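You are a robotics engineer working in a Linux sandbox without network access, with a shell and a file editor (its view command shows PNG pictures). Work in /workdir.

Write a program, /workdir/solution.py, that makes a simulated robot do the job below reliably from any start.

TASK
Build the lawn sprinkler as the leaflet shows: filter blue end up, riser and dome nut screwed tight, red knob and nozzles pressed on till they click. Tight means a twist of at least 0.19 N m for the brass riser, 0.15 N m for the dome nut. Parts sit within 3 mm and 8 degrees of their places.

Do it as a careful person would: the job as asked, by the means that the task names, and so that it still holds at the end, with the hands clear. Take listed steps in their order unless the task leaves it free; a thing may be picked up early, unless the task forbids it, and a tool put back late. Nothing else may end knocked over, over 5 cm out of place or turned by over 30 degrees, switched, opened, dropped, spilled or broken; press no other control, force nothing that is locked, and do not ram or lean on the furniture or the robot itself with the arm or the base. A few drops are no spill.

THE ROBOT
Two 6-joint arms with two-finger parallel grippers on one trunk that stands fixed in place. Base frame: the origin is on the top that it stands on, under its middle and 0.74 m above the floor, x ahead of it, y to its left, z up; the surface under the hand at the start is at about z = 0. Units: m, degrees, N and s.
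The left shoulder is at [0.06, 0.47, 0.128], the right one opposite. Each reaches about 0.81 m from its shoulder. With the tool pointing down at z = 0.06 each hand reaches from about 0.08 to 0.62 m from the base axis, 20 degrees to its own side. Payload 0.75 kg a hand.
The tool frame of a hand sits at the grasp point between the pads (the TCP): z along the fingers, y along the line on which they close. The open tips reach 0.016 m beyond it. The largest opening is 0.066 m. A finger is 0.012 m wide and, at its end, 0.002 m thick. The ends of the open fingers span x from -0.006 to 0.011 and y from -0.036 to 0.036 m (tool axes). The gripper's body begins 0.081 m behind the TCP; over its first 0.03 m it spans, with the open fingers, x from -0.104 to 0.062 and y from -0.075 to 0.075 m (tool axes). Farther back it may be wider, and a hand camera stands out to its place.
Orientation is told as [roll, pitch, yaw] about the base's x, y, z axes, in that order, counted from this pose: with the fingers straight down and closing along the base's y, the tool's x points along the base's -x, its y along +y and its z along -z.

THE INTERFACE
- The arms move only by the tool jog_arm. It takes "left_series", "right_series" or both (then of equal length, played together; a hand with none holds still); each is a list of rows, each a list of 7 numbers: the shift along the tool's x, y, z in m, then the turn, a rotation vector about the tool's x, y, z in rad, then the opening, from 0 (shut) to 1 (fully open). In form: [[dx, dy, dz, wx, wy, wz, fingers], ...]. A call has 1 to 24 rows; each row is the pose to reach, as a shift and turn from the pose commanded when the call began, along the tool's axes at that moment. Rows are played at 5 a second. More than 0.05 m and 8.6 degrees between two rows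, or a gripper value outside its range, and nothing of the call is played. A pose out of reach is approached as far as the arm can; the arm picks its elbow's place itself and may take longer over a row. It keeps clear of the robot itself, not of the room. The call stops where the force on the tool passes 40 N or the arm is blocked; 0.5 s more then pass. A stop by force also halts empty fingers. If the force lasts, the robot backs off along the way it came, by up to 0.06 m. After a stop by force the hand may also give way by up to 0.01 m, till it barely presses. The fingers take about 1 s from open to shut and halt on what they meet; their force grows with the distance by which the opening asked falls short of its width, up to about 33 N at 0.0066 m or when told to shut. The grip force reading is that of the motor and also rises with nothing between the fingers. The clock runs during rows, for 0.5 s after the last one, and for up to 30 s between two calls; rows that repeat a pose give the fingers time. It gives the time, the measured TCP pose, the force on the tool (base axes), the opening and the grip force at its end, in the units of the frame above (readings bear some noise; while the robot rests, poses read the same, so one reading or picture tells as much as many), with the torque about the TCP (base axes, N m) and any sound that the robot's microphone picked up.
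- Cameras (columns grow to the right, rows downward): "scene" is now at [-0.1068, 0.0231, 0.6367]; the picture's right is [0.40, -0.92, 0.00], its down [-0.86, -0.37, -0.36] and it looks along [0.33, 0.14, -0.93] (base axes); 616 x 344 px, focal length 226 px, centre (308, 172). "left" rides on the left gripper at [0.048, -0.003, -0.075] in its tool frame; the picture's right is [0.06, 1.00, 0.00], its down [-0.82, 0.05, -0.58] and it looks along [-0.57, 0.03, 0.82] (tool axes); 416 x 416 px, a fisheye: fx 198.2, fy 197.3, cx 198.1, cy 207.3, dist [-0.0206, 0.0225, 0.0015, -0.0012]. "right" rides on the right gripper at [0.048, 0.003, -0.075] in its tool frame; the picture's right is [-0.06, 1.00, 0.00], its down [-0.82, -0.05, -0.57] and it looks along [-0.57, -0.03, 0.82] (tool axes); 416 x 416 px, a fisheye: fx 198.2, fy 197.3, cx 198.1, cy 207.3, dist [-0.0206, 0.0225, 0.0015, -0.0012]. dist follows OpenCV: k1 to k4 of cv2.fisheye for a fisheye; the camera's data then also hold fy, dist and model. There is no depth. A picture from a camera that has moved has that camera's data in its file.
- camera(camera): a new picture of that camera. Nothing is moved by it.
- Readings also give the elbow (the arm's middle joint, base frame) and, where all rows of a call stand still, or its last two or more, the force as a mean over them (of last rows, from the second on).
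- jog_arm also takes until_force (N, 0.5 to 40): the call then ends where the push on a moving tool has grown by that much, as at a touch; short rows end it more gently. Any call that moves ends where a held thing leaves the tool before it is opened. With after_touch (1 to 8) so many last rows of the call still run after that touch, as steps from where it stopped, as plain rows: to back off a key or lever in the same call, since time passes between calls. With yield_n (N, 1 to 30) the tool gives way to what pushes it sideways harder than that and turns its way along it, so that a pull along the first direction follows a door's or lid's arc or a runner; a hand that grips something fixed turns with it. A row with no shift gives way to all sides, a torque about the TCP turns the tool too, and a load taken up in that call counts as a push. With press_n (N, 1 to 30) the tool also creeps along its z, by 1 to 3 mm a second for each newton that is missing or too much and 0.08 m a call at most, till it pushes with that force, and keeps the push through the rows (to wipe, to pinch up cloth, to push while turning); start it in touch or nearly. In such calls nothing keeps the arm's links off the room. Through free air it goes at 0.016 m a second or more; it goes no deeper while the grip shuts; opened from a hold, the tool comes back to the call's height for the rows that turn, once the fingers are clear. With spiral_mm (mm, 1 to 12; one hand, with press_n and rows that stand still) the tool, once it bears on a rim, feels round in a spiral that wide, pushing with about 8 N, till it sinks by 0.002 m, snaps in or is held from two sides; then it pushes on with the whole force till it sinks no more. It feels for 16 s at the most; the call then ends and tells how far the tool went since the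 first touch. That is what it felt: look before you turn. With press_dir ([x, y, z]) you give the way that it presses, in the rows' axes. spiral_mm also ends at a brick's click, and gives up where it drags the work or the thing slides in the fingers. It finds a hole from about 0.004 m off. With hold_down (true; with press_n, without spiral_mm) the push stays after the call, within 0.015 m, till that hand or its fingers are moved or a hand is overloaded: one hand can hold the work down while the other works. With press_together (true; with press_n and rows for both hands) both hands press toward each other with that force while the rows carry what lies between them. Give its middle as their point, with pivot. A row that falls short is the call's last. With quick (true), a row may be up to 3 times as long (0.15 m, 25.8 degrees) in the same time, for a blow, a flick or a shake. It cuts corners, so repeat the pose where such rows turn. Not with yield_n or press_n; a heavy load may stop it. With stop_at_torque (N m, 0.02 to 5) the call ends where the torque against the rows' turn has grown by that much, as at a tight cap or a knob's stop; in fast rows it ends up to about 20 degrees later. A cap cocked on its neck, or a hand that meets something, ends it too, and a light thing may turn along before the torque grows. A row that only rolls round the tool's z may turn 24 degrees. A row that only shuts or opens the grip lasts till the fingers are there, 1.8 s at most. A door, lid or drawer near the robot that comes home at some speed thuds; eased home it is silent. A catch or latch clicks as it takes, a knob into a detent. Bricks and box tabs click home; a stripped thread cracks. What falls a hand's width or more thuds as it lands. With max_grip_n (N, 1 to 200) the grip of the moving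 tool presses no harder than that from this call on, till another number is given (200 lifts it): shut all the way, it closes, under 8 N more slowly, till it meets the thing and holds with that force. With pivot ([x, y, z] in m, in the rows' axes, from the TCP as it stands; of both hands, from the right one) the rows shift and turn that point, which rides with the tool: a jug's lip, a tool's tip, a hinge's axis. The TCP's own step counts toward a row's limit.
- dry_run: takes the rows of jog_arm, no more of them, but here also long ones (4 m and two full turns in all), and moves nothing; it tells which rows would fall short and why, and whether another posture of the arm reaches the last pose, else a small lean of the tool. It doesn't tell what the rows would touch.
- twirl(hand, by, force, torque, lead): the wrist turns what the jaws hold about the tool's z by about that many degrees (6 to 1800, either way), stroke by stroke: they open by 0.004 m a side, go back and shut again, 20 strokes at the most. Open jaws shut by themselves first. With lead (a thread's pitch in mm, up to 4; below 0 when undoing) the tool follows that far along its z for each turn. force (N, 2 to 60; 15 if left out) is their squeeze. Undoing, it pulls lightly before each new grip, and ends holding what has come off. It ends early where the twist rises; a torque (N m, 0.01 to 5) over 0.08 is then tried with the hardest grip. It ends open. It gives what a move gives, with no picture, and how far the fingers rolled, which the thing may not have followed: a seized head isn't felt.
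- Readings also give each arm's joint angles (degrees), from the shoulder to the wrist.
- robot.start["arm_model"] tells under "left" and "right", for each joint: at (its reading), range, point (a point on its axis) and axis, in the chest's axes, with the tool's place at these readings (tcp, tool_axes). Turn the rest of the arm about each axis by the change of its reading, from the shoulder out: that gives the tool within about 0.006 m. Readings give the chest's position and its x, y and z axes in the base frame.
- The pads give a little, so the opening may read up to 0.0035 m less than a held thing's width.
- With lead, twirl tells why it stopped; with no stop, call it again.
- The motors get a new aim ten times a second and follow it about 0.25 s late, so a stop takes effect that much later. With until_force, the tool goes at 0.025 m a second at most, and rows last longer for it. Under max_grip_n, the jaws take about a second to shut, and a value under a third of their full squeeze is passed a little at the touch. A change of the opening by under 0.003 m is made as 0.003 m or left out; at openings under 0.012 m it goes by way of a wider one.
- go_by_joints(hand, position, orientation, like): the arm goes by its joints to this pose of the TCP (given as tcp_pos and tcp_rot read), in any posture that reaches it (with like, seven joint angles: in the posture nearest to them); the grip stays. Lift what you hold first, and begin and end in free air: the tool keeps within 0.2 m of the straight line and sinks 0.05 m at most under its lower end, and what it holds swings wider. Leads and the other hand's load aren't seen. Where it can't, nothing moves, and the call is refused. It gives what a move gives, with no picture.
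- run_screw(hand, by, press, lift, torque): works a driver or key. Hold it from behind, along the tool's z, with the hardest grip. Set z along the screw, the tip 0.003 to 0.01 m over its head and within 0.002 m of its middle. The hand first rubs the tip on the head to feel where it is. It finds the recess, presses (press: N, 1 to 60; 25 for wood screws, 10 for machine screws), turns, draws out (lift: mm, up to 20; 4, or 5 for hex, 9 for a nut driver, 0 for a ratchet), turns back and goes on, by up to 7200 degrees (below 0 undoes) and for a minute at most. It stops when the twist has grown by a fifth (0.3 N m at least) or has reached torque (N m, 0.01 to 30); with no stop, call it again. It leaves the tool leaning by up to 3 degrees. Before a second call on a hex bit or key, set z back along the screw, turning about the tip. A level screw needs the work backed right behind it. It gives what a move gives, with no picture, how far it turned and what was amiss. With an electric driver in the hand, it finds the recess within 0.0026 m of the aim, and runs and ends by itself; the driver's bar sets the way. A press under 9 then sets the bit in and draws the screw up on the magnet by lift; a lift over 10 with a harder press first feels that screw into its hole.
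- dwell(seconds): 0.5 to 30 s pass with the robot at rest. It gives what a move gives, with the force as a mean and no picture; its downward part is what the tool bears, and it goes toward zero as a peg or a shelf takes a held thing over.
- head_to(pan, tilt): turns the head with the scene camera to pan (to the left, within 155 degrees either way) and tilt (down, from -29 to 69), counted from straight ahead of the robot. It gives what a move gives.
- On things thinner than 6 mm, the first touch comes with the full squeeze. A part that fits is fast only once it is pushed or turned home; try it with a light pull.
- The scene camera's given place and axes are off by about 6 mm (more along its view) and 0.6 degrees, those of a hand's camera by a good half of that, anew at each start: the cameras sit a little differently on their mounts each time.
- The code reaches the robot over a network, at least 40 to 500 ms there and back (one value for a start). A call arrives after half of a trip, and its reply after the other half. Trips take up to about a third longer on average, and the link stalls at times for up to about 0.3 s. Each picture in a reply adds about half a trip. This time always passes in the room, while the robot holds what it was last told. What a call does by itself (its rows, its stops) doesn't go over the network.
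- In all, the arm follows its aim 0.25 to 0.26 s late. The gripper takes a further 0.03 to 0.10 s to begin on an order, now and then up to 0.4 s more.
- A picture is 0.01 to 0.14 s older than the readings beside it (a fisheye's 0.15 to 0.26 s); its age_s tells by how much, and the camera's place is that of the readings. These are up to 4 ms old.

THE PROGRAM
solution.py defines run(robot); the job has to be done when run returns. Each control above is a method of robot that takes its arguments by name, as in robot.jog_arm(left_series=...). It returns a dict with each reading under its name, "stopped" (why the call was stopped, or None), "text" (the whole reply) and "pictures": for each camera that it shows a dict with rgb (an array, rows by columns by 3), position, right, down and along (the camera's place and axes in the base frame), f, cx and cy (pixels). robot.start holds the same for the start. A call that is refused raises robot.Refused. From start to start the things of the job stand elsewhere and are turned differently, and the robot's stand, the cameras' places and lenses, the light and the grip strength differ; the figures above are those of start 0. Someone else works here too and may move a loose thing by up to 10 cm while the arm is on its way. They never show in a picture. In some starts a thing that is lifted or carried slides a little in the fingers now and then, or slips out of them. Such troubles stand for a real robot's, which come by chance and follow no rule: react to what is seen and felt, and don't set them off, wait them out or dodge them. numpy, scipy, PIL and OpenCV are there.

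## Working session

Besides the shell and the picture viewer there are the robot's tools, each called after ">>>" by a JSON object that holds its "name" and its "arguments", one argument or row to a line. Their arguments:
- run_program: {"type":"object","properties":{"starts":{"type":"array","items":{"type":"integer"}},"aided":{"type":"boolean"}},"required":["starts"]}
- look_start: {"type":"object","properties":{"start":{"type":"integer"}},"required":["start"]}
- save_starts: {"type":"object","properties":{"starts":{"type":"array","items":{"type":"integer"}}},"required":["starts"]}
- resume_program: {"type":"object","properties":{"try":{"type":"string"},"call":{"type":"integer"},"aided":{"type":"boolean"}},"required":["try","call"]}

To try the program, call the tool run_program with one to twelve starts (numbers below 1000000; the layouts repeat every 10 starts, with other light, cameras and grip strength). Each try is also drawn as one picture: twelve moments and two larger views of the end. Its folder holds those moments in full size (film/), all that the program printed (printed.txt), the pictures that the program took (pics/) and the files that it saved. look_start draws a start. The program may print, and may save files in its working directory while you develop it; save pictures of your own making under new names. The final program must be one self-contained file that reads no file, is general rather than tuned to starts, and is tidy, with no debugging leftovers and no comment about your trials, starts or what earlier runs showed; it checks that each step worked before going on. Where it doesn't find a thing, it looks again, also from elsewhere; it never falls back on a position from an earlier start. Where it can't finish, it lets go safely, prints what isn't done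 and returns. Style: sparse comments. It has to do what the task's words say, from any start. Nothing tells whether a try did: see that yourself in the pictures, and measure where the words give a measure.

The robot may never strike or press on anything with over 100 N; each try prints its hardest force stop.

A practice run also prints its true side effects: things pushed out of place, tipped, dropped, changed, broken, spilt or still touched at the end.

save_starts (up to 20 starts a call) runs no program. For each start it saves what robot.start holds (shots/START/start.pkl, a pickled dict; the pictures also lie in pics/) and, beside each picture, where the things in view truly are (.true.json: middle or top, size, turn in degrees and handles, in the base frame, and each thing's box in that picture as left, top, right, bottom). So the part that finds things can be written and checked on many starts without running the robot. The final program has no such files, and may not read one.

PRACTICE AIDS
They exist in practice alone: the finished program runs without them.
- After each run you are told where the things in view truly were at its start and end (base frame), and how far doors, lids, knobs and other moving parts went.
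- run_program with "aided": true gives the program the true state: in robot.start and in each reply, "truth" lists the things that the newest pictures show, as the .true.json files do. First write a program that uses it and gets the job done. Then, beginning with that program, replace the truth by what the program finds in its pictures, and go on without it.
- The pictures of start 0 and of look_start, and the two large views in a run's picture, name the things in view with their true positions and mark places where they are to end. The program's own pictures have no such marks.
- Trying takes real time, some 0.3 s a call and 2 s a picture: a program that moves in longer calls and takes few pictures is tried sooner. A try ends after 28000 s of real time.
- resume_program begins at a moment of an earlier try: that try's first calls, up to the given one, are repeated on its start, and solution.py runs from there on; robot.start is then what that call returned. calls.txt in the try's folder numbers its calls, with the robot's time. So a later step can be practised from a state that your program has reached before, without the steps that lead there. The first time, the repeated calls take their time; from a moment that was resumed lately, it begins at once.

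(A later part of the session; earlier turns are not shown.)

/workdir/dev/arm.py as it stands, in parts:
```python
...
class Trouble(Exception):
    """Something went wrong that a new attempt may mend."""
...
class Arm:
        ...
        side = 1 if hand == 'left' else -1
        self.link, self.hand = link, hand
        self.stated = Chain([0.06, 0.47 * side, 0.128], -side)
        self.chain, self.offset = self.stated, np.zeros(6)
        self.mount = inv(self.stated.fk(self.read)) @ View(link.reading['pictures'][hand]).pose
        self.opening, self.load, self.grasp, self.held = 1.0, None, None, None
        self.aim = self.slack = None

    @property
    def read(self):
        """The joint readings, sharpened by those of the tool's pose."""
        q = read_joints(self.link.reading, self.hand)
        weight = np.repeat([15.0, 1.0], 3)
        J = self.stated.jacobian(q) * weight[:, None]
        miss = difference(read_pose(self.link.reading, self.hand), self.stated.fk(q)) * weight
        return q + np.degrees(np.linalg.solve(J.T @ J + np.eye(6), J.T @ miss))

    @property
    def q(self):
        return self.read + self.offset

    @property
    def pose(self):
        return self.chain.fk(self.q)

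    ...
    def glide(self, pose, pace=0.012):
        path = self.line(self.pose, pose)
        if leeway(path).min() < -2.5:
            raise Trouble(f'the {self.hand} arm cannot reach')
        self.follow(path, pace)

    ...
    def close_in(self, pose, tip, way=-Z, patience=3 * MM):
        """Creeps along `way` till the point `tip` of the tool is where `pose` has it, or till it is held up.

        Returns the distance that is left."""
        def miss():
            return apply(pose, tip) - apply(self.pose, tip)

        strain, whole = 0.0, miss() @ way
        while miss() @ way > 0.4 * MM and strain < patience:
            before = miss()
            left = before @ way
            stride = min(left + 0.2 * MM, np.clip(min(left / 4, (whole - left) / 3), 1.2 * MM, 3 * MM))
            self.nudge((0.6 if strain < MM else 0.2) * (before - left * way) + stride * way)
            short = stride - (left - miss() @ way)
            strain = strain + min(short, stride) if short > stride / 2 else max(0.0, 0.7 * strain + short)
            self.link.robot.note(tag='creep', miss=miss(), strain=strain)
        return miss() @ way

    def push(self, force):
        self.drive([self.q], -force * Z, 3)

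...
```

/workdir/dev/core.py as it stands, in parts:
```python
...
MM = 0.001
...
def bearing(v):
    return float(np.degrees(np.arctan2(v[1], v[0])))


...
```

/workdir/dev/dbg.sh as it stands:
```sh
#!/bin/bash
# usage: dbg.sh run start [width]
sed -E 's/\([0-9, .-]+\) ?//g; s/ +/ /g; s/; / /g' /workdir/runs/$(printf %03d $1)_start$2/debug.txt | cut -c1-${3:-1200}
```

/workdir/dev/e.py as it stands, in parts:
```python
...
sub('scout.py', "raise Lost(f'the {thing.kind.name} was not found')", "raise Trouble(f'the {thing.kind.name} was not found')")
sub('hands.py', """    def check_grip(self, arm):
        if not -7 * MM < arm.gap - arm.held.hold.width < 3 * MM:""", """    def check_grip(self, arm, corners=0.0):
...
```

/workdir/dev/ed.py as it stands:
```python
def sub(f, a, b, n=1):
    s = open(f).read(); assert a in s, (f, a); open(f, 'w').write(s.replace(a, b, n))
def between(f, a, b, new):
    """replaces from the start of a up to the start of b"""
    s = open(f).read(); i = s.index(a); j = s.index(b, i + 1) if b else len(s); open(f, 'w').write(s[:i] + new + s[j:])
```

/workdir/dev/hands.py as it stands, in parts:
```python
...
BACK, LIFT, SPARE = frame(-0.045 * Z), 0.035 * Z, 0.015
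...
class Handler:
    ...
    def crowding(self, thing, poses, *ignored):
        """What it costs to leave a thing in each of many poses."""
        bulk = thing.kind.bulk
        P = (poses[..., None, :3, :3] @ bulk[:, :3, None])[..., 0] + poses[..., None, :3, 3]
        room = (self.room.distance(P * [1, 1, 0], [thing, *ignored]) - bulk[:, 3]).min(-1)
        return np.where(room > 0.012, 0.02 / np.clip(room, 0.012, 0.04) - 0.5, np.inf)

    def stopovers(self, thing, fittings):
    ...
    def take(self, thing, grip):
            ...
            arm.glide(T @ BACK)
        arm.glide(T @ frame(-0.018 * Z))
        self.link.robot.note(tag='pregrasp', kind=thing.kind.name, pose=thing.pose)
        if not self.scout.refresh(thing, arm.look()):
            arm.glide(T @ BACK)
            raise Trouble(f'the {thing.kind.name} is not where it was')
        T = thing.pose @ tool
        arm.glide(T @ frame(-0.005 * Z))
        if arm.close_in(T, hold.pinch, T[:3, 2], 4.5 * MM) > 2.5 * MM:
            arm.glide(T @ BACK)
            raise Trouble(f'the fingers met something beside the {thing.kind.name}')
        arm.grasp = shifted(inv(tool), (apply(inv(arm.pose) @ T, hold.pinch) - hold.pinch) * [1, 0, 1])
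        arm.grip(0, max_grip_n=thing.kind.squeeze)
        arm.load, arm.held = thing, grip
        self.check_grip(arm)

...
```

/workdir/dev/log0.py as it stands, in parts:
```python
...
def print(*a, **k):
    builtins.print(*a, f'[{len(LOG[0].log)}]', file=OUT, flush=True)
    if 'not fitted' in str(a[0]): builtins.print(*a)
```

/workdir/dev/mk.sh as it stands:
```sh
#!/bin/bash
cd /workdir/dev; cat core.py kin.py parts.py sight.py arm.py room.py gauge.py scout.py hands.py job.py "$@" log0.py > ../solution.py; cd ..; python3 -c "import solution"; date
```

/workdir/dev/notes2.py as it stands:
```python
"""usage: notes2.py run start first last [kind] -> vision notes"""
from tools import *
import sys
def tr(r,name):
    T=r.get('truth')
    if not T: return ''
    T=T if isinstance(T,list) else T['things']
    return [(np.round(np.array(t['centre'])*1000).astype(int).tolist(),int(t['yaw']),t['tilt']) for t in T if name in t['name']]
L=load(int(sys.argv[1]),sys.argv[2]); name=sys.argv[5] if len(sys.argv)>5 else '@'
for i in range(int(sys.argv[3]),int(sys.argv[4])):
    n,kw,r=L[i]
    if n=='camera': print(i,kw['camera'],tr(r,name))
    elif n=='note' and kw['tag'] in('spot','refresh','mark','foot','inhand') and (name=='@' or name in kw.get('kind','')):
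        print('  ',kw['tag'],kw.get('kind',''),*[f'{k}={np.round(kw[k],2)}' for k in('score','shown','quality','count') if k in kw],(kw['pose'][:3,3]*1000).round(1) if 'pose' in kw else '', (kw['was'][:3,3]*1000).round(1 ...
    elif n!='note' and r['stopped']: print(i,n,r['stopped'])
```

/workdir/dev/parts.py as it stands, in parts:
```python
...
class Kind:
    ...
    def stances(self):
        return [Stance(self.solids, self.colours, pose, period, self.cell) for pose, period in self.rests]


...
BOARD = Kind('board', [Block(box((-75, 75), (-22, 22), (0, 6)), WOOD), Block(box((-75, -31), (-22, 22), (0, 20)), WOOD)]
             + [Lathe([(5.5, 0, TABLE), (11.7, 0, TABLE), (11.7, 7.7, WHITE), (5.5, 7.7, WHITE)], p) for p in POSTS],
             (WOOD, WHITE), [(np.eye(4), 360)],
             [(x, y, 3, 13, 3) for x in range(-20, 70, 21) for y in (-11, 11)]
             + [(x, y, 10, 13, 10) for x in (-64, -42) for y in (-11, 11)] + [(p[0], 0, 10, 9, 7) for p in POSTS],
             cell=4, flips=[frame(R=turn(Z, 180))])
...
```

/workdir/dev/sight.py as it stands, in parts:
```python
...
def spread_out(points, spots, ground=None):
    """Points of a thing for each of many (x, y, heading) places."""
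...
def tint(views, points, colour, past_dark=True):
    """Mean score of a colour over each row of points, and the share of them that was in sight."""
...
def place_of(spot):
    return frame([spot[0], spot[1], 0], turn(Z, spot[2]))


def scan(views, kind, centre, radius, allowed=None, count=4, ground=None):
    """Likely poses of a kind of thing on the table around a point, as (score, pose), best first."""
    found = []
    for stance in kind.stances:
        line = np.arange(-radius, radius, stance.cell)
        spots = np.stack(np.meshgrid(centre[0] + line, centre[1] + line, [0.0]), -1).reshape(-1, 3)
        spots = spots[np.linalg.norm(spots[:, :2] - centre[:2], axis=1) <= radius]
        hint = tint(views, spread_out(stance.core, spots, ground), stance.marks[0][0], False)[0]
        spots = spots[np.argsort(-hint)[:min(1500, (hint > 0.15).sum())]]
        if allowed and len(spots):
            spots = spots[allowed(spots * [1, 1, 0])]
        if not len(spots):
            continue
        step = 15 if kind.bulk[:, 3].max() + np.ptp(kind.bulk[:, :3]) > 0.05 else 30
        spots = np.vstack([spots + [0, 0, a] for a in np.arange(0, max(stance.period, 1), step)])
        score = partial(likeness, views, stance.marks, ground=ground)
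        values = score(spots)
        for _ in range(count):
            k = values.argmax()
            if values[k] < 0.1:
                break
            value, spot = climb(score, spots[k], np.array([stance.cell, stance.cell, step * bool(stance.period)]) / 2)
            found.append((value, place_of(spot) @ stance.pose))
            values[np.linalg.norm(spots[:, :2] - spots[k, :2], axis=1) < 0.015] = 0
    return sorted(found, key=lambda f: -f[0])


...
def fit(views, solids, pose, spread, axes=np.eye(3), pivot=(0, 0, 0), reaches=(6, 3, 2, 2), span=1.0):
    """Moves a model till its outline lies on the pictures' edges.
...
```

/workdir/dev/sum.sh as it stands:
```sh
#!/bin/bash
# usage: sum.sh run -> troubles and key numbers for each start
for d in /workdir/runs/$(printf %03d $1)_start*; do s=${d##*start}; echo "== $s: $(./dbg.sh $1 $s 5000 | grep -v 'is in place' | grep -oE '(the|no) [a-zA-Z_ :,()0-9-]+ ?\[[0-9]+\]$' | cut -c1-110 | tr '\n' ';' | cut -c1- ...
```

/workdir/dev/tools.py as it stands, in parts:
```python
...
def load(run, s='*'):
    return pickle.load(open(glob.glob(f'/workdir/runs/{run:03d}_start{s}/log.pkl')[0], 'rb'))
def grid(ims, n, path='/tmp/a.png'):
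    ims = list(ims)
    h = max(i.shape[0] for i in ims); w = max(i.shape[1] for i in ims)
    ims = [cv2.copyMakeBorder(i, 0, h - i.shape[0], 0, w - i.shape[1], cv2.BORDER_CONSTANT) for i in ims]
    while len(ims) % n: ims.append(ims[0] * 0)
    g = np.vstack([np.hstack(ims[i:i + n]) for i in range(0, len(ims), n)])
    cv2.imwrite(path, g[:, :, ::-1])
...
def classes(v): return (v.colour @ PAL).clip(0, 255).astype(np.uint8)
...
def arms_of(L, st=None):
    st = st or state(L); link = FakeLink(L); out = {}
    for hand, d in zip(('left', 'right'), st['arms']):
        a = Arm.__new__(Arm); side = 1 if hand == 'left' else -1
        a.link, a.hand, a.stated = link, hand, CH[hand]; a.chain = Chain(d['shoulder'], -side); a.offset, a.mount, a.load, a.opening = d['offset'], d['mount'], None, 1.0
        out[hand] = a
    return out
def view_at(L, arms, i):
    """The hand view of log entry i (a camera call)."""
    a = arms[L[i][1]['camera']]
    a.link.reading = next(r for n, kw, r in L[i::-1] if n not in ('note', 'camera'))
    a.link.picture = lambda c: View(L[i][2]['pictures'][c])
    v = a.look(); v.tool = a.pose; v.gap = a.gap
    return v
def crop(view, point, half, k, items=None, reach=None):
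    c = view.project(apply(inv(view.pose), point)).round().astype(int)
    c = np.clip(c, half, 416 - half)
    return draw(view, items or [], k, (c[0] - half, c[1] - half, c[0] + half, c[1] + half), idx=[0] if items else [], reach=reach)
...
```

>>> {"name": "run_program", "arguments": {
  "starts": [40,41,42,43,44,45,47,48,49,50,53,56],
  "aided": true
}}

```text
start 40: the program ran to its end; ended at 1912 s after 967 calls; force stops 0; side effects: none; picture: runs/043_start40/film.png
truly, at the start (base frame, m): sprinkler foot middle [0.157, 0.073, 0.023], turned -90.0 degrees; water filter middle [0.09, -0.241, 0.018], turned -89.0 degrees; nylon bush middle [0.354, -0.164, 0.018], turned 108.0 degrees; nylon bush middle [0.339, -0.117, 0.018], turned 108.0 degrees; sprinkler rotor middle [0.313, 0.336, 0.016], turned -76.0 degrees; brass riser middle [0.03, -0.11, 0.013], turned -17.0 degrees; spray nozzle middle [0.278, 0.195, 0.008], turned -6.0 degrees; spray nozzle middle [0.196, 0.524, 0.008], turned 153.0 degrees; spray nozzle middle [0.201, 0.211, 0.008], turned 16.0 degrees; dome nut middle [0.346, 0.085, 0.012], turned -105.0 degrees; flow knob middle [0.216, -0.259, 0.008], turned -132.0 degrees; parts board middle [0.338, -0.115, 0.01], turned 108.0 degrees
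truly, at the end (base frame, m): sprinkler foot middle [0.199, 0.073, 0.023], turned -87.0 degrees; nylon bush middle [0.198, 0.095, 0.134], turned 82.0 degrees; sprinkler rotor middle [0.202, 0.111, 0.118], turned -16.0 degrees; brass riser middle [0.198, 0.094, 0.091], turned 127.0 degrees; spray nozzle middle [0.217, 0.16, 0.137], turned 50.0 degrees; spray nozzle middle [0.132, 0.079, 0.137], turned 110.0 degrees; spray nozzle middle [0.244, 0.046, 0.137], turned 45.0 degrees; dome nut middle [0.198, 0.094, 0.151], turned 25.0 degrees; flow knob middle [0.201, 0.032, 0.044], turned -171.0 degrees

start 41: the program ran to its end; ended at 1924 s after 1166 calls; force stops 0; side effects: none; picture: runs/043_start41/film.png
truly, at the start (base frame, m): sprinkler foot middle [0.347, 0.125, 0.023], turned 134.0 degrees; water filter middle [0.439, -0.097, 0.018], turned 47.0 degrees; nylon bush middle [0.17, -0.082, 0.018], turned 35.0 degrees; nylon bush middle [0.211, -0.054, 0.018], turned 35.0 degrees; sprinkler rotor middle [0.52, 0.339, 0.016], turned 32.0 degrees; brass riser middle [0.547, 0.035, 0.013], turned -88.0 degrees; spray nozzle middle [0.483, 0.183, 0.008], turned 161.0 degrees; spray nozzle middle [0.479, -0.01, 0.008], turned 53.0 degrees; spray nozzle middle [0.596, 0.22, 0.008], turned 158.0 degrees; dome nut middle [0.419, -0.041, 0.012], turned -31.0 degrees; flow knob middle [0.387, -0.13, 0.008], turned -137.0 degrees; leaflet middle [0.229, 0.302, 0.133], turned 57.0 degrees; parts board middle [0.213, -0.052, 0.01], turned 35.0 degrees
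truly, at the end (base frame, m): sprinkler foot middle [0.347, 0.125, 0.023], turned 134.0 degrees; nylon bush middle [0.362, 0.109, 0.134], turned -86.0 degrees; sprinkler rotor middle [0.374, 0.097, 0.118], turned -135.0 degrees; brass riser middle [0.362, 0.11, 0.091], turned 68.0 degrees; spray nozzle middle [0.296, 0.092, 0.137], turned 23.0 degrees; spray nozzle middle [0.38, 0.174, 0.137], turned 59.0 degrees; spray nozzle middle [0.409, 0.061, 0.137], turned -90.0 degrees; dome nut middle [0.362, 0.11, 0.151], turned -62.0 degrees; flow knob middle [0.319, 0.154, 0.044], turned -127.0 degrees

start 42: the program ran to its end; ended at 2105 s after 1219 calls; force stops 0; side effects: none; picture: runs/043_start42/film.png
truly, at the start (base frame, m): sprinkler foot middle [0.296, 0.021, 0.023], turned 43.0 degrees; water filter middle [0.681, -0.211, 0.018], turned -162.0 degrees; nylon bush middle [0.628, -0.181, 0.018], turned 96.0 degrees; nylon bush middle [0.623, -0.132, 0.018], turned 96.0 degrees; sprinkler rotor middle [0.11, 0.235, 0.016], turned -124.0 degrees; brass riser middle [0.376, -0.125, 0.013], turned -168.0 degrees; spray nozzle middle [0.486, 0.055, 0.008], turned -156.0 degrees; spray nozzle middle [0.387, 0.159, 0.008], turned -126.0 degrees; spray nozzle middle [0.138, 0.115, 0.008], turned 35.0 degrees; dome nut middle [0.52, -0.396, 0.012], turned -43.0 degrees; flow knob middle [0.461, -0.276, 0.008], turned 24.0 degrees; leaflet middle [0.176, -0.263, 0.133], turned 144.0 degrees; parts board middle [0.622, -0.13, 0.01], turned 96.0 degrees
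truly, at the end (base frame, m): sprinkler foot middle [0.294, 0.023, 0.023], turned 45.0 degrees; nylon bush middle [0.279, 0.009, 0.134], turned -107.0 degrees; sprinkler rotor middle [0.295, 0.004, 0.118], turned -107.0 degrees; brass riser middle [0.279, 0.009, 0.091], turned -179.0 degrees; spray nozzle middle [0.23, -0.038, 0.138], turned -167.0 degrees; spray nozzle middle [0.263, 0.075, 0.137], turned 18.0 degrees; spray nozzle middle [0.344, -0.011, 0.137], turned 76.0 degrees; dome nut middle [0.279, 0.009, 0.151], turned -26.0 degrees; flow knob middle [0.324, 0.052, 0.044], turned 25.0 degrees

start 43: the program ran to its end; ended at 3331 s after 1693 calls; force stops 0; side effects: none; picture: runs/043_start43/film.png
truly, at the start (base frame, m): sprinkler foot middle [0.492, 0.08, 0.023], turned 46.0 degrees; water filter middle [0.457, -0.297, 0.018], turned -145.0 degrees; nylon bush middle [0.564, -0.182, 0.018], turned 109.0 degrees; nylon bush middle [0.548, -0.135, 0.018], turned 109.0 degrees; sprinkler rotor middle [0.097, 0.114, 0.016], turned 140.0 degrees; brass riser middle [0.374, -0.136, 0.013], turned -65.0 degrees; spray nozzle middle [0.291, 0.295, 0.008], turned -30.0 degrees; spray nozzle middle [0.075, 0.234, 0.008], turned -43.0 degrees; spray nozzle middle [0.313, 0.107, 0.008], turned -23.0 degrees; dome nut middle [0.526, -0.283, 0.012], turned 86.0 degrees; flow knob middle [0.406, -0.237, 0.008], turned 100.0 degrees; parts board middle [0.547, -0.133, 0.01], turned 109.0 degrees; leaflet middle [0.26, -0.37, 0.133], turned 130.0 degrees
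truly, at the end (base frame, m): sprinkler foot middle [0.463, 0.102, 0.023], turned 39.0 degrees; nylon bush middle [0.447, 0.088, 0.134], turned -178.0 degrees; sprinkler rotor middle [0.463, 0.081, 0.118], turned -114.0 degrees; brass riser middle [0.447, 0.088, 0.091], turned -116.0 degrees; spray nozzle middle [0.392, 0.048, 0.137], turned 131.0 degrees; spray nozzle middle [0.44, 0.155, 0.137], turned -111.0 degrees; spray nozzle middle [0.509, 0.06, 0.137], turned 102.0 degrees; dome nut middle [0.447, 0.088, 0.151], turned 38.0 degrees; flow knob middle [0.495, 0.128, 0.044], turned 159.0 degrees; leaflet middle [0.26, -0.37, 0.133], turned 130.0 degrees

start 44: the program did not end by itself; ended at 311 s after 137 calls; force stops 0; side effects: none; picture: runs/043_start44/film.png
truly, at the start (base frame, m): sprinkler foot middle [0.418, 0.098, 0.023], turned 34.0 degrees; water filter middle [0.279, 0.137, 0.007], turned -26.0 degrees; nylon bush middle [0.22, -0.199, 0.018], turned 35.0 degrees; nylon bush middle [0.261, -0.17, 0.018], turned 35.0 degrees; sprinkler rotor middle [0.5, 0.338, 0.016], turned 36.0 degrees; brass riser middle [0.278, -0.008, 0.013], turned -57.0 degrees; spray nozzle middle [0.43, -0.111, 0.008], turned 7.0 degrees; spray nozzle middle [0.658, 0.294, 0.008], turned -145.0 degrees; spray nozzle middle [0.662, 0.212, 0.008], turned 27.0 degrees; dome nut middle [0.176, -0.021, 0.012], turned 37.0 degrees; flow knob middle [0.191, 0.107, 0.008], turned -102.0 degrees; parts board middle [0.263, -0.169, 0.01], turned 35.0 degrees
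truly, at the end (base frame, m): sprinkler foot middle [0.418, 0.098, 0.023], turned 34.0 degrees; water filter middle [0.279, 0.137, 0.007], turned -26.0 degrees; nylon bush middle [0.22, -0.199, 0.018], turned 35.0 degrees; nylon bush middle [0.261, -0.17, 0.018], turned 35.0 degrees; sprinkler rotor middle [0.5, 0.338, 0.016], turned 36.0 degrees; brass riser middle [0.278, -0.008, 0.013], turned -57.0 degrees; spray nozzle middle [0.43, -0.111, 0.008], turned 7.0 degrees; spray nozzle middle [0.658, 0.294, 0.008], turned -145.0 degrees; spray nozzle middle [0.662, 0.212, 0.008], turned 27.0 degrees; dome nut middle [0.176, -0.021, 0.012], turned 37.0 degrees; flow knob middle [0.191, 0.107, 0.008], turned -102.0 degrees; parts board middle [0.263, -0.169, 0.01], turned 35.0 degrees

start 45: the program ran to its end; ended at 1939 s after 1221 calls; force stops 0; side effects: none; picture: runs/043_start45/film.png
truly, at the start (base frame, m): sprinkler foot middle [0.318, 0.022, 0.023], turned -44.0 degrees; water filter middle [0.299, -0.126, 0.018], turned -99.0 degrees; nylon bush middle [0.531, -0.18, 0.018], turned 127.0 degrees; nylon bush middle [0.501, -0.139, 0.018], turned 127.0 degrees; sprinkler rotor middle [0.133, 0.171, 0.016], turned -128.0 degrees; brass riser middle [0.518, -0.263, 0.013], turned -54.0 degrees; spray nozzle middle [0.16, 0.34, 0.008], turned 23.0 degrees; spray nozzle middle [0.075, 0.01, 0.008], turned -69.0 degrees; spray nozzle middle [0.099, 0.345, 0.008], turned 23.0 degrees; dome nut middle [0.598, -0.139, 0.012], turned 161.0 degrees; flow knob middle [0.397, -0.219, 0.008], turned -31.0 degrees; leaflet middle [0.183, -0.297, 0.133], turned 150.0 degrees
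truly, at the end (base frame, m): sprinkler foot middle [0.315, 0.023, 0.023], turned -45.0 degrees; nylon bush middle [0.3, 0.038, 0.134], turned 175.0 degrees; sprinkler rotor middle [0.315, 0.031, 0.118], turned -114.0 degrees; brass riser middle [0.3, 0.037, 0.091], turned -113.0 degrees; spray nozzle middle [0.245, -0.003, 0.137], turned 53.0 degrees; spray nozzle middle [0.292, 0.105, 0.137], turned -31.0 degrees; spray nozzle middle [0.362, 0.01, 0.137], turned 112.0 degrees; dome nut middle [0.3, 0.037, 0.151], turned -2.0 degrees; flow knob middle [0.344, -0.006, 0.044], turned -111.0 degrees

start 47: the program ran to its end; ended at 2072 s after 1120 calls; force stops 0; side effects: none; picture: runs/043_start47/film.png
truly, at the start (base frame, m): sprinkler foot middle [0.302, -0.095, 0.023], turned 24.0 degrees; water filter middle [0.163, -0.352, 0.018], turned 169.0 degrees; nylon bush middle [0.219, -0.385, 0.018], turned 84.0 degrees; nylon bush middle [0.225, -0.335, 0.018], turned 84.0 degrees; sprinkler rotor middle [0.068, 0.188, 0.016], turned 74.0 degrees; brass riser middle [0.076, -0.098, 0.013], turned 77.0 degrees; spray nozzle middle [0.219, 0.138, 0.008], turned -140.0 degrees; spray nozzle middle [0.127, 0.073, 0.008], turned 66.0 degrees; spray nozzle middle [0.203, 0.298, 0.008], turned 24.0 degrees; dome nut middle [0.252, -0.472, 0.012], turned 35.0 degrees; flow knob middle [0.299, -0.384, 0.008], turned 164.0 degrees; parts board middle [0.225, -0.333, 0.01], turned 84.0 degrees
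truly, at the end (base frame, m): sprinkler foot middle [0.379, -0.03, 0.023], turned 23.0 degrees; sprinkler rotor middle [0.35, -0.053, 0.118], turned 148.0 degrees; brass riser middle [0.36, -0.038, 0.091], turned 68.0 degrees; spray nozzle middle [0.323, -0.096, 0.137], turned 67.0 degrees; spray nozzle middle [0.427, -0.04, 0.137], turned -88.0 degrees; spray nozzle middle [0.327, 0.021, 0.137], turned 2.0 degrees; dome nut middle [0.36, -0.038, 0.151], turned -134.0 degrees; flow knob middle [0.417, -0.014, 0.044], turned -17.0 degrees

start 48: the program ran to its end; ended at 1874 s after 1164 calls; force stops 0; side effects: none; picture: runs/043_start48/film.png
truly, at the start (base frame, m): sprinkler foot middle [0.291, 0.113, 0.023], turned -103.0 degrees; water filter middle [0.038, -0.141, 0.018], turned -26.0 degrees; nylon bush middle [0.108, -0.168, 0.018], turned 92.0 degrees; nylon bush middle [0.107, -0.118, 0.018], turned 92.0 degrees; sprinkler rotor middle [0.009, 0.271, 0.016], turned 147.0 degrees; brass riser middle [0.287, -0.371, 0.013], turned -149.0 degrees; spray nozzle middle [0.215, 0.282, 0.008], turned 121.0 degrees; spray nozzle middle [0.06, 0.124, 0.008], turned -175.0 degrees; spray nozzle middle [0.321, 0.274, 0.008], turned 87.0 degrees; dome nut middle [0.193, -0.333, 0.012], turned 75.0 degrees; flow knob middle [-0.008, -0.297, 0.008], turned 178.0 degrees
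truly, at the end (base frame, m): sprinkler foot middle [0.291, 0.114, 0.023], turned -102.0 degrees; sprinkler rotor middle [0.292, 0.118, 0.118], turned 168.0 degrees; brass riser middle [0.296, 0.134, 0.091], turned 126.0 degrees; spray nozzle middle [0.245, 0.18, 0.137], turned 74.0 degrees; spray nozzle middle [0.282, 0.069, 0.137], turned 69.0 degrees; spray nozzle middle [0.36, 0.156, 0.137], turned 83.0 degrees; dome nut middle [0.296, 0.134, 0.151], turned 33.0 degrees; flow knob middle [0.282, 0.074, 0.044], turned 129.0 degrees

start 49: the program ran to its end; ended at 2075 s after 1192 calls; force stops 0; side effects: none; picture: runs/043_start49/film.png
truly, at the start (base frame, m): sprinkler foot middle [0.392, 0.111, 0.023], turned 42.0 degrees; water filter middle [0.517, -0.015, 0.018], turned -119.0 degrees; nylon bush middle [0.146, -0.129, 0.018], turned 73.0 degrees; nylon bush middle [0.161, -0.081, 0.018], turned 73.0 degrees; sprinkler rotor middle [0.479, 0.415, 0.016], turned -113.0 degrees; brass riser middle [0.149, -0.26, 0.013], turned 157.0 degrees; spray nozzle middle [0.609, 0.204, 0.008], turned 141.0 degrees; spray nozzle middle [0.315, 0.211, 0.008], turned 143.0 degrees; spray nozzle middle [0.663, 0.076, 0.008], turned 43.0 degrees; dome nut middle [0.47, 0.006, 0.012], turned -120.0 degrees; flow knob middle [0.203, 0.071, 0.008], turned 150.0 degrees; parts board middle [0.161, -0.079, 0.01], turned 73.0 degrees; leaflet middle [0.142, 0.254, 0.133], turned 37.0 degrees
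truly, at the end (base frame, m): sprinkler foot middle [0.389, 0.113, 0.023], turned 41.0 degrees; nylon bush middle [0.373, 0.099, 0.134], turned 49.0 degrees; sprinkler rotor middle [0.377, 0.115, 0.118], turned -15.0 degrees; brass riser middle [0.373, 0.099, 0.091], turned -116.0 degrees; spray nozzle middle [0.421, 0.051, 0.137], turned 90.0 degrees; spray nozzle middle [0.308, 0.081, 0.138], turned 41.0 degrees; spray nozzle middle [0.391, 0.164, 0.137], turned 70.0 degrees; dome nut middle [0.373, 0.099, 0.151], turned -120.0 degrees; flow knob middle [0.42, 0.14, 0.044], turned -179.0 degrees

start 50: the program ran to its end; ended at 1873 s after 1157 calls; force stops 0; side effects: none; picture: runs/043_start50/film.png
truly, at the start (base frame, m): sprinkler foot middle [0.157, 0.073, 0.023], turned -90.0 degrees; water filter middle [0.09, -0.241, 0.018], turned -89.0 degrees; nylon bush middle [0.354, -0.164, 0.018], turned 108.0 degrees; nylon bush middle [0.339, -0.117, 0.018], turned 108.0 degrees; sprinkler rotor middle [0.313, 0.336, 0.016], turned -76.0 degrees; brass riser middle [0.03, -0.11, 0.013], turned -17.0 degrees; spray nozzle middle [0.278, 0.195, 0.008], turned -6.0 degrees; spray nozzle middle [0.196, 0.524, 0.008], turned 153.0 degrees; spray nozzle middle [0.201, 0.211, 0.008], turned 16.0 degrees; dome nut middle [0.346, 0.085, 0.012], turned -105.0 degrees; flow knob middle [0.216, -0.259, 0.008], turned -132.0 degrees; parts board middle [0.338, -0.115, 0.01], turned 108.0 degrees
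truly, at the end (base frame, m): sprinkler foot middle [0.195, 0.071, 0.023], turned -89.0 degrees; nylon bush middle [0.194, 0.093, 0.134], turned 90.0 degrees; sprinkler rotor middle [0.196, 0.11, 0.118], turned -6.0 degrees; brass riser middle [0.194, 0.092, 0.091], turned 126.0 degrees; spray nozzle middle [0.201, 0.16, 0.137], turned 14.0 degrees; spray nozzle middle [0.132, 0.065, 0.137], turned 102.0 degrees; spray nozzle middle [0.249, 0.053, 0.137], turned 94.0 degrees; dome nut middle [0.194, 0.092, 0.151], turned 155.0 degrees; flow knob middle [0.195, 0.03, 0.044], turned -172.0 degrees

start 53: the program ran to its end; ended at 2060 s after 1207 calls; force stops 0; side effects: none; picture: runs/043_start53/film.png
truly, at the start (base frame, m): sprinkler foot middle [0.492, 0.08, 0.023], turned 46.0 degrees; water filter middle [0.457, -0.297, 0.018], turned -145.0 degrees; nylon bush middle [0.564, -0.182, 0.018], turned 109.0 degrees; nylon bush middle [0.548, -0.135, 0.018], turned 109.0 degrees; sprinkler rotor middle [0.097, 0.114, 0.016], turned 140.0 degrees; brass riser middle [0.374, -0.136, 0.013], turned -65.0 degrees; spray nozzle middle [0.291, 0.295, 0.008], turned -30.0 degrees; spray nozzle middle [0.075, 0.234, 0.008], turned -43.0 degrees; spray nozzle middle [0.313, 0.107, 0.008], turned -23.0 degrees; dome nut middle [0.526, -0.283, 0.012], turned 86.0 degrees; flow knob middle [0.406, -0.237, 0.008], turned 100.0 degrees; leaflet middle [0.257, -0.372, 0.133], turned 130.0 degrees; parts board middle [0.547, -0.133, 0.01], turned 109.0 degrees
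truly, at the end (base frame, m): sprinkler foot middle [0.462, 0.107, 0.023], turned 45.0 degrees; nylon bush middle [0.447, 0.091, 0.134], turned 105.0 degrees; sprinkler rotor middle [0.457, 0.077, 0.118], turned -144.0 degrees; brass riser middle [0.447, 0.092, 0.091], turned 7.0 degrees; spray nozzle middle [0.379, 0.084, 0.137], turned 88.0 degrees; spray nozzle middle [0.474, 0.153, 0.137], turned 114.0 degrees; spray nozzle middle [0.487, 0.036, 0.137], turned -169.0 degrees; dome nut middle [0.447, 0.092, 0.151], turned 95.0 degrees; flow knob middle [0.491, 0.136, 0.044], turned -121.0 degrees; leaflet middle [0.257, -0.372, 0.133], turned 130.0 degrees

start 56: the program ran to its end; ended at 1801 s after 1113 calls; force stops 1, the hardest at 53 N; side effects: none; picture: runs/043_start56/film.png
truly, at the start (base frame, m): sprinkler foot middle [0.191, 0.141, 0.023], turned -138.0 degrees; water filter middle [0.287, 0.236, 0.018], turned 124.0 degrees; nylon bush middle [0.398, 0.469, 0.018], turned -112.0 degrees; nylon bush middle [0.38, 0.423, 0.018], turned -112.0 degrees; sprinkler rotor middle [0.028, -0.174, 0.016], turned 146.0 degrees; brass riser middle [0.141, 0.334, 0.013], turned -4.0 degrees; spray nozzle middle [0.037, 0.165, 0.008], turned -126.0 degrees; spray nozzle middle [-0.019, 0.211, 0.008], turned 99.0 degrees; spray nozzle middle [0.093, -0.022, 0.008], turned -139.0 degrees; dome nut middle [0.191, 0.42, 0.012], turned -55.0 degrees; flow knob middle [0.442, 0.353, 0.008], turned 166.0 degrees; parts board middle [0.379, 0.421, 0.01], turned -112.0 degrees; leaflet middle [0.525, 0.07, 0.133], turned -151.0 degrees
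truly, at the end (base frame, m): sprinkler foot middle [0.192, 0.142, 0.023], turned -137.0 degrees; sprinkler rotor middle [0.191, 0.16, 0.118], turned 76.0 degrees; brass riser middle [0.207, 0.156, 0.091], turned -173.0 degrees; spray nozzle middle [0.255, 0.205, 0.137], turned -48.0 degrees; spray nozzle middle [0.226, 0.09, 0.137], turned 122.0 degrees; spray nozzle middle [0.142, 0.173, 0.137], turned 7.0 degrees; dome nut middle [0.207, 0.156, 0.151], turned 139.0 degrees; flow knob middle [0.162, 0.114, 0.044], turned -124.0 degrees
```

```bash
cd /workdir/dev; ./sum.sh 43 700; ls ../runs/043_start44; tail -20 ../runs/043_start44/printed.txt | cut -c1-300; tail -3 ../runs/043_start44/calls.txt | cut -c1-300
```

```text
== 40: the sprinkler is built [1606];
== 41: the sprinkler is built [1958];
== 42: the nozzle is not where it was [1670];the sprinkler is built [2016];
== 43: the board was not found [527];the nozzle sits askew in the fingers [2325];the left arm cannot reach [2402];the left arm cannot reach [2548];the sprinkler is built [2868];
== 44: 
== 45: the left arm was held up: stopped in row 5 (left hand): the held thing left the tool the commanded pose is now;the sprinkler is built [2029];
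== 47: the left camera did not see the foot well enough [99];the sprinkler is built [1823];
== 48: the sprinkler is built [1953];
== 49: the right arm cannot reach [479];the sprinkler is built [2012];
== 50: the nozzle sits askew in the fingers [1557];the sprinkler is built [1890];
== 53: the sprinkler is built [2019];
== 56: the left arm was held up: stopped in row 1 (left hand): the force on the tool passed its limit at 53 N (the re;the sprinkler is built [1884];
calls.txt
debug.txt
film
film.png
pics
printed.txt
solution.py
135 306.7 s camera
136 310.9 s jog_arm
137 311.1 s camera
```

```bash
cd /workdir/dev; cat ../runs/043_start44/debug.txt; echo; ls ../runs/043_start44/pics | tail -8; wc -c ../runs/043_start44/printed.txt; tail -22 ../runs/043_start44/calls.txt | tr '\n' ';'; free -m; dmesg 2>/dev/null | tail -3; ./dbg.sh 43 47 300 | head -3; ./dbg.sh 43 56 700 | grep -A1 "53 N"
```

```text
left [-0.    0.31 -0.17 -0.06  0.76 -0.86] 0.91 [398.91  86.46] 34.2; right [-0.01  0.18  0.1   0.75 -0.72 -0.7 ] 1.02 [400.36  88.65] 34.7; 
159_left.json
159_left.png
161_left.json
161_left.png
164_left.json
164_left.png
166_left.json
166_left.png
0 ../runs/043_start44/printed.txt
116 256.1 s jog_arm;117 261.0 s jog_arm;118 261.1 s camera;119 264.1 s jog_arm;120 264.2 s camera;121 270.9 s jog_arm;122 271.0 s camera;123 274.3 s jog_arm;124 274.4 s camera;125 282.4 s jog_arm;126 286.5 s jog_arm;127 286.6 s camera;128 290.1 s jog_arm;129 290.2 s camera;130 295.4 s jog_arm;131 295.5 s camera;132 299.6 s jog_arm;133 299.6 s camera;134 306.6 s jog_arm;135 306.7 s camera;136 310.9 s jog_arm;137 311.1 s camera;               total        used        free      shared  buff/cache   available
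Mem:            3984         323        3718          13         133        3661
Swap:              0           0           0
the left camera did not see the foot well enough [99]
left [-0. 0.06 -0.42 3.18 -0.82 1.15] 0.74 [356.27 -46.21] 21.7 right [-0.01 -0.09 0.36 1.31 0.99 -0.16] 0.74 [351.09 -35.76] 23.2 take red knob r -5 0.7 gate [0.3 0.3] left [0.5 0.4 0.3] 9 35.9 0 13 35.7 0 17 34.5 1  the red knob is in place [429]
take filter r 0 0.6 gate [0.3 0.3] left [-0.2 0. 0.1]  rise -1.5 0.79 the filter is in place [529]
spin [10 10 9 8 8 7 2 7 7 8 9 9] take nozzle l -45 2.4 the left arm was held up: stopped in row 1 (left hand): the force on the tool passed its limit at 53 N (the readings are from after the stop) the commanded pose is now the measured one [1500]
spin [10 10 9 8 8 7 2 7 7 8 9 9] take nozzle l 70 2.1 set [20. 35.]  take nozzle l 45 1.8 set [31. 28.] up take nozzle l -5 0.6 gate [-0. 0.2] left [ 2. -1.5 5.1] 0.0,0.0 -0.1,-0.1 -0.1,-0.1 -0.0,-0.0 0.0,-0.0 0.1,-0.0 0.1,-0.0 0.2,0.1 0.2,-0.0 0.2,0.1 1.1,0.1 3.2,0.2 3.2,0.3 3.3,0.4 9 126.9 0 13 124.7 0 17 119.5 1  the nozzle is in place [1700]
```

View /workdir/runs/043_start44/film.png

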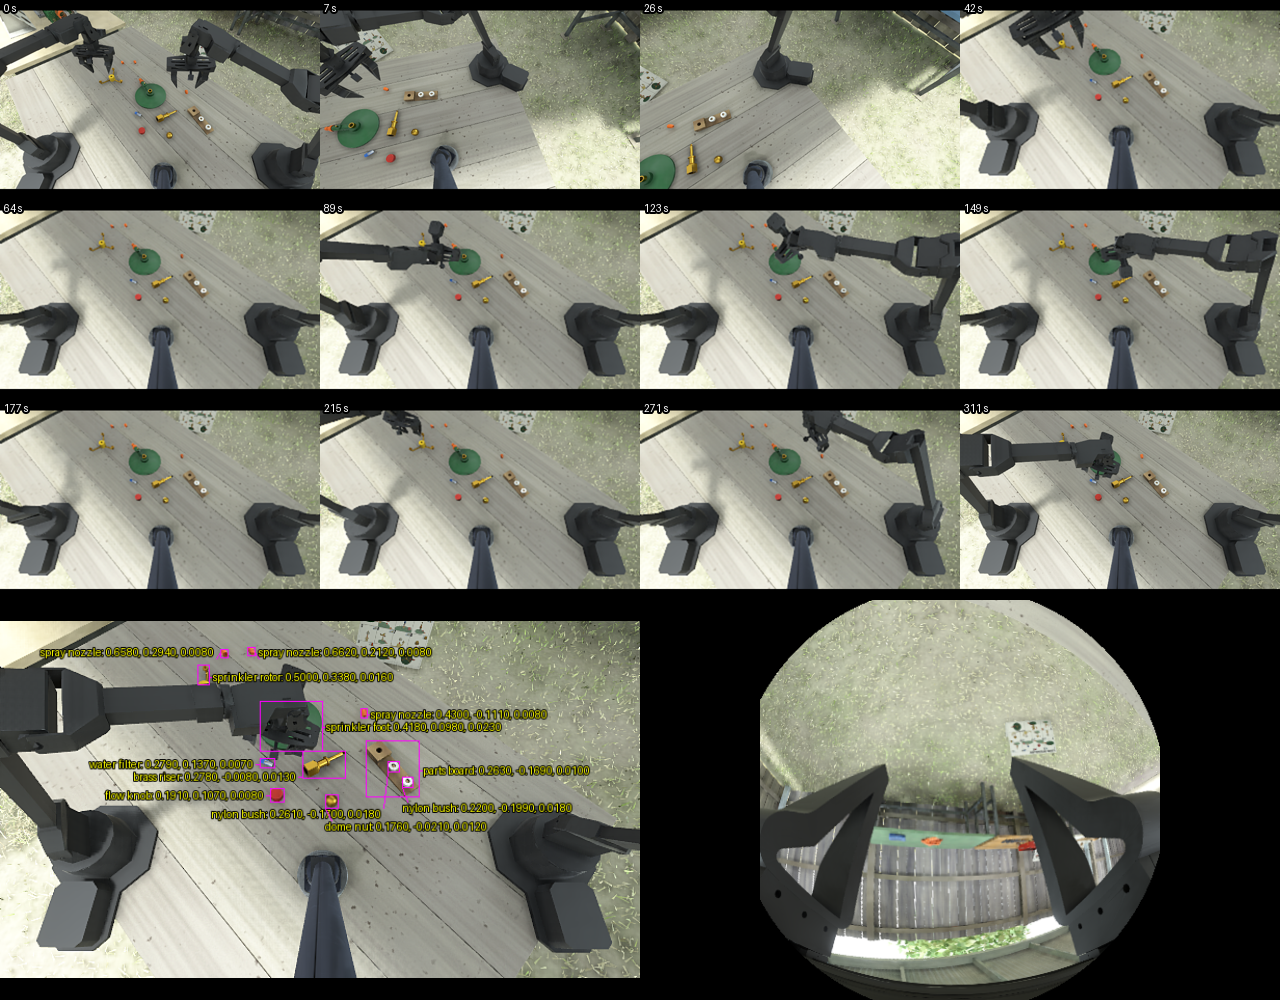

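```bash
cd /workdir/dev; python3 - <<'E'
from ed import *
sub('sight.py', """def scan(views""", """def in_parts(function, rows):
    return np.concatenate([function(part) for part in np.array_split(rows, len(rows) // 4000 + 1)])


def scan(views""")
sub('sight.py', "        hint = tint(views, spread_out(stance.core, spots, ground), stance.marks[0][0], False)[0]\n",
 "        hint = in_parts(lambda part: tint(views, spread_out(stance.core, part, ground), stance.marks[0][0], False)[0], spots)\n")
sub('sight.py', "        values = score(spots)\n", "        values = in_parts(score, spots)\n")
E
cat > trace.py <<'E'
"""usage: trace.py run start first last hand [thing] -> arm calls"""
from tools import *
import sys
def tr(r,name):
    T=r.get('truth')
    if not T: return ''
    T=T if isinstance(T,list) else T['things']
    return [(*np.round(np.array(t['centre'])*1000).astype(int).tolist(),int(t['yaw']),t['tilt']) for t in T if name in t['name']]
L=load(int(sys.argv[1]),sys.argv[2]); h=sys.argv[5]; a=arms_of(L)[h]; name=sys.argv[6] if len(sys.argv)>6 else '@'
for i in range(int(sys.argv[3]),int(sys.argv[4])):
    n,kw,r=L[i]
    if n=='note':
        if kw['tag']=='creep': print('     miss',(kw['miss']*1000).round(1),round(kw['strain']*1000,1))
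        elif kw['tag']=='inhand': print('    inhand',np.round(kw['quality'],2),[((kw[k][:3,3]*1000).round(1),kw[k][:3,2].round(2)) for k in ('was','wide','near')])
        elif 'quality' in kw: print('    ',kw['tag'],kw.get('kind',''),round(kw['quality'],2),(kw['pose'][:3,3]*1000).round(1))
    elif n=='camera': print(i,n,kw['camera'],tr(r,name))
    else:
        a.link.reading=r; print(i,n[:3],len(kw.get(h+'_series',[])),a.q.round().astype(int),(a.pose[:3,3]*1000).round(1),r[h+'_wrist_force'],round(a.gap*1000,1),(r['stopped'] or '')[25:70])
E
export PYTHONPATH=$PYTHONPATH:.; python3 trace.py 43 56 1476 1503 left nozzle
```

```text
     refresh nozzle 0.99 [ 20.8 234.3   7.3]
1477 jog 6 [  54   -5  155   59   55 -142] [ 46.8 248.8  31.3] [0.8, 0.9, 1.7] 30.8 
1479 camera left [(28, 238, 8, 121, 90), (229, 92, 137, 126, 2), (93, -22, 8, -139, 90)]
     refresh nozzle 0.93 [ 17.5 231.8   6.1]
1481 jog 5 [  58   -2  155   65   51 -144] [ 35.1 241.1  20.8] [0.0, 0.2, 1.2] 30.8 
1482 jog 2 [  59   -2  155   66   51 -144] [ 34.1 240.9  20.5] [1.2, -0.3, 1.5] 30.8 
     miss [-3.1 -0.9 -3.3] 0.3
1484 jog 2 [  59   -2  156   66   51 -145] [ 33.  241.2  19. ] [0.6, 0.4, 2.5] 30.8 
     miss [-2.  -1.2 -1.7] 0.0
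1486 jog 2 [  59   -2  156   66   51 -145] [ 32.9 241.4  18.9] [1.1, 0.0, 1.2] 30.8 
     miss [-1.8 -1.4 -1.6] 1.1
1488 jog 2 [  59   -2  156   67   50 -145] [ 31.6 240.6  18.3] [2.7, 0.8, 4.0] 30.8 
     miss [-0.6 -0.6 -1. ] 0.5
1490 jog 2 [  59   -2  156   67   50 -145] [ 31.6 240.3  18.3] [5.4, 9.7, 14.7] 30.4 
     miss [-0.5 -0.3 -1. ] 1.6
1492 jog 2 [  59   -2  156   67   50 -146] [ 32.1 239.2  18.3] [9.3, 9.5, 19.4] 31.2 
     miss [-1.   0.9 -1.1] 2.7
1494 jog 2 [  59   -2  156   67   50 -146] [ 32.1 239.3  18.3] [9.9, 10.5, 20.3] 31.2 
     miss [-1.   0.8 -1.1] 3.9
1496 jog 2 [  59   -2  156   68   50 -146] [ 32.1 238.9  18.3] [14.7, 16.4, 29.8] 32.0 
     miss [-1.   1.2 -1.1] 5.0
1498 jog 2 [  60   -2  156   68   50 -146] [ 32.7 236.   18.4] [3.0, -0.6, 8.3] 29.3 nd): the force on the tool passed its limit a
1499 go_ 0 [  60   -1  156   68   50 -146] [ 32.6 236.2  18.6] [0.8, -0.5, 0.6] 30.0 
1500 jog 9 [  50  -10  154   55   59 -137] [ 58.6 254.1  51.3] [-1.1, -0.3, -1.0] 14.8 
1501 jog 24 [ 48 -16  90  32  92  58] [186.2 176.3 352. ] [-1.3, -0.2, -2.7] 65.9 
1502 jog 16 [ 45  33  73  20 103  87] [303.1 136.8 101.1] [-2.9, 4.6, -0.8] 65.9 
```

```bash
cd /workdir/dev; python3 - <<'E'
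from ed import *
sub('arm.py', """    @property
    def torque(self):""", """    @property
    def force(self):
        return np.array(self.link.reading[self.hand + '_wrist_force'])

    @property
    def torque(self):""")
sub('arm.py', """        strain, whole = 0.0, miss() @ way
        while miss() @ way > 0.4 * MM and strain < patience:
""", """        strain, whole, idle = 0.0, miss() @ way, self.force
        while miss() @ way > 0.4 * MM and strain < (patience if np.linalg.norm(self.force - idle) < 16 else MM):
""")
sub('hands.py', """        if arm.close_in(T, hold.pinch, T[:3, 2], 4.5 * MM) > 2.5 * MM:
            arm.glide(T @ BACK)
            raise Trouble(f'the fingers met something beside the {thing.kind.name}')
""", """        left = arm.close_in(T, hold.pinch, T[:3, 2], 4.5 * MM)
        if left > 2.5 * MM:
            arm.glide(T @ BACK)
            raise Trouble(f'the fingers met something beside the {thing.kind.name}')
        if left > 0.4 * MM:
            arm.push(0)
""")
sub('hands.py', """        return np.where(room > 0.012, 0.02 / np.clip(room, 0.012, 0.04) - 0.5, np.inf)
""", """        cramp = sum(np.maximum(0.28 - np.linalg.norm(poses[..., :2, 3] - arm.chain.shoulder[:2], axis=-1), 0)
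                    for arm in self.room.arms)
        return np.where(room > 0.012, 0.02 / np.clip(room, 0.012, 0.04) - 0.5 + 15 * cramp, np.inf)
""")
E
export PYTHONPATH=$PYTHONPATH:.; python3 notes2.py 43 43 200 530 board | grep -v "^[0-9]* [a-z]* *$" | awk '/spot/{ if ($3>"score=0.3") print; next} {print}' | cut -c1-110 | head -50;  python3 notes2.py 43 43 530 800 board | cut -c1-110 | grep -B1 spot | head -14
```

```text
201 left []
212 right [([547, -133, 10], 109, 0)]
218 right [([547, -133, 10], 109, 0)]
223 right [([547, -133, 10], 109, 0)]
   spot board score=0.46 quality=0.62 count=313 [ 554.5 -125.9   -1.1] 
   spot board score=0.41 quality=0.39 count=309 [ 556.8 -126.1   -0.9] 
   spot board score=0.46 quality=0.27 count=331 [ 555.7 -121.9   -0.1] 
   spot board score=0.41 quality=0.33 count=337 [ 555.2 -130.5    0.1] 
229 right [([547, -133, 10], 109, 0)]
   spot board score=0.37 quality=0.67 count=634 [ 554.8 -125.9   -1.9] 
   spot board score=0.36 quality=0.28 count=692 [548.2 -93.5   0.2] 
   spot board score=0.37 quality=0.28 count=641 [ 558.1 -128.1   -0.5] 
   spot board score=0.36 quality=0.2 count=667 [546.3 -91.5   0.1] 
235 right [([547, -133, 10], 109, 0)]
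   spot board score=0.38 quality=0.16 count=299 [ 550.1 -124.2    0.1] 
   spot board score=0.37 quality=0.12 count=265 [463.2 -90.1  -0.2] 
   spot board score=0.38 quality=0.14 count=308 [ 554.4 -121.7    0.1] 
   spot board score=0.37 quality=0.1 count=268 [463.3 -89.    0. ] 
246 left [([547, -133, 10], 109, 0)]
248 left [([547, -133, 10], 109, 0)]
251 scene []
253 scene []
255 scene []
257 right [([547, -133, 10], 109, 0)]
   spot board score=0.33 quality=0.35 count=322 [ 557.7 -123.4   -0.1] 
   spot board score=0.31 quality=0.27 count=332 [ 553.5 -102.7    0.1] 
   spot board score=0.33 quality=0.42 count=341 [ 557.6 -125.2   -0.6] 
   spot board score=0.31 quality=0.26 count=336 [ 553.3 -110.5   -0.1] 
   spot board score=0.36 quality=0.21 count=296 [565.9 -83.6   0. ] 
   spot board score=0.36 quality=0.16 count=265 [531.2 -35.5  -0.1] 
   spot board score=0.36 quality=0.23 count=302 [567.7 -86.   -0.1] 
   spot board score=0.36 quality=0.15 count=251 [533.1 -35.1  -0. ] 
267 right [([547, -133, 10], 109, 0)]
   spot board score=0.42 quality=0.09 count=320 [ 580.4 -209.3    0. ] 
   spot board score=0.41 quality=0.15 count=289 [ 519.3 -123.6   -0. ] 
   spot board score=0.42 quality=0.14 count=286 [ 585.7 -216.6    0. ] 
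   spot board score=0.41 quality=0.11 count=329 [ 518.6 -123.     0. ] 
278 right []
   spot board score=0.44 quality=0.23 count=302 [ 175.5 -551.6    0. ] 
   spot board score=0.43 quality=0.21 count=340 [ 205.8 -552.9    0. ] 
   spot board score=0.44 quality=0.2 count=305 [ 182.2 -544.1   -0.1] 
   spot board score=0.43 quality=0.15 count=343 [ 206.  -555.9    0. ] 
   spot board score=0.44 quality=0.23 count=302 [ 175.5 -551.6    0. ] 
   spot board score=0.43 quality=0.21 count=340 [ 205.8 -552.9    0. ] 
   spot board score=0.44 quality=0.2 count=305 [ 182.2 -544.1   -0.1] 
   spot board score=0.43 quality=0.15 count=343 [ 206.  -555.9    0. ] 
288 left []
290 left []
292 left []
294 left []
750 right [([547, -133, 10], 109, 0)]
   spot board score=0.38 quality=0.35 count=338 [533.5 -97.5  -0.1] 
   spot board score=0.34 quality=0.72 count=355 [ 544.7 -130.6   -0.1] 
   spot board score=0.38 quality=0.28 count=322 [534.1 -99.1  -0.1] 
   spot board score=0.34 quality=0.35 count=365 [ 547.4 -134.1   -0.2] 
   spot board score=0.38 quality=0.35 count=338 [533.5 -97.5  -0.1] 
   spot board score=0.32 quality=0.19 count=307 [497.9 -58.4  -0.1] 
   spot board score=0.38 quality=0.28 count=322 [534.1 -99.1  -0.1] 
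   spot board score=0.32 quality=0.22 count=331 [498.7 -57.9  -0. ] 
760 right [([547, -133, 10], 109, 0)]
   spot board score=0.4 quality=0.22 count=327 [558.5 -83.7  -0.1] 
   spot board score=0.34 quality=0.18 count=266 [501.6 -51.8  -0. ] 
   spot board score=0.4 quality=0.21 count=322 [558.8 -85.5   0.1] 
   spot board score=0.34 quality=0.12 count=291 [502.4 -50.2  -0. ] 
```

```bash
cd /workdir/dev; cat > t1.py <<'E'
from tools import *
L=load(43,43); arms=arms_of(L)
ims=[];cl=[]
for i in (223,235,750,760):
    v=view_at(L,arms,i)
    f=fit([v],BOARD.solids,place_of([0.547,-0.131,-71]),(8,8,2,.01,.01,15),np.eye(3),BOARD.middle,(12,8,5,3,2))
    print(i,round(f.quality,2),f.pose[:3,3]*1000,bearing(f.pose[:3,0]), [tint([v],spread_out(m,np.array([[*f.pose[:2,3],bearing(f.pose[:3,0])]])),c)[0] for c,a,b in BOARD.stances[0].marks for m in (a,b)])
    ims.append(crop(v,f.pose[:3,3],130,1))
    w=copy(v); w.rgb=classes(v); cl.append(crop(w,f.pose[:3,3],130,1))
grid(ims+cl,4)
E
export PYTHONPATH=$PYTHONPATH:.; python3 t1.py
```

```text
223 0.69 [ 545.21 -130.18   -0.94] -71.55088127566079 [array([0.72]), array([0.32]), array([0.81]), array([0.19])]
235 0.33 [ 540.53 -126.07    7.47] -71.54619043818857 [array([0.51]), array([0.57]), array([0.81]), array([0.32])]
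750 0.72 [ 544.72 -130.62   -0.25] -71.31167934561995 [array([0.68]), array([0.45]), array([0.73]), array([0.23])]
760 0.73 [ 545.42 -130.37   -0.85] -71.36764700520153 [array([0.68]), array([0.39]), array([0.85]), array([0.29])]
```

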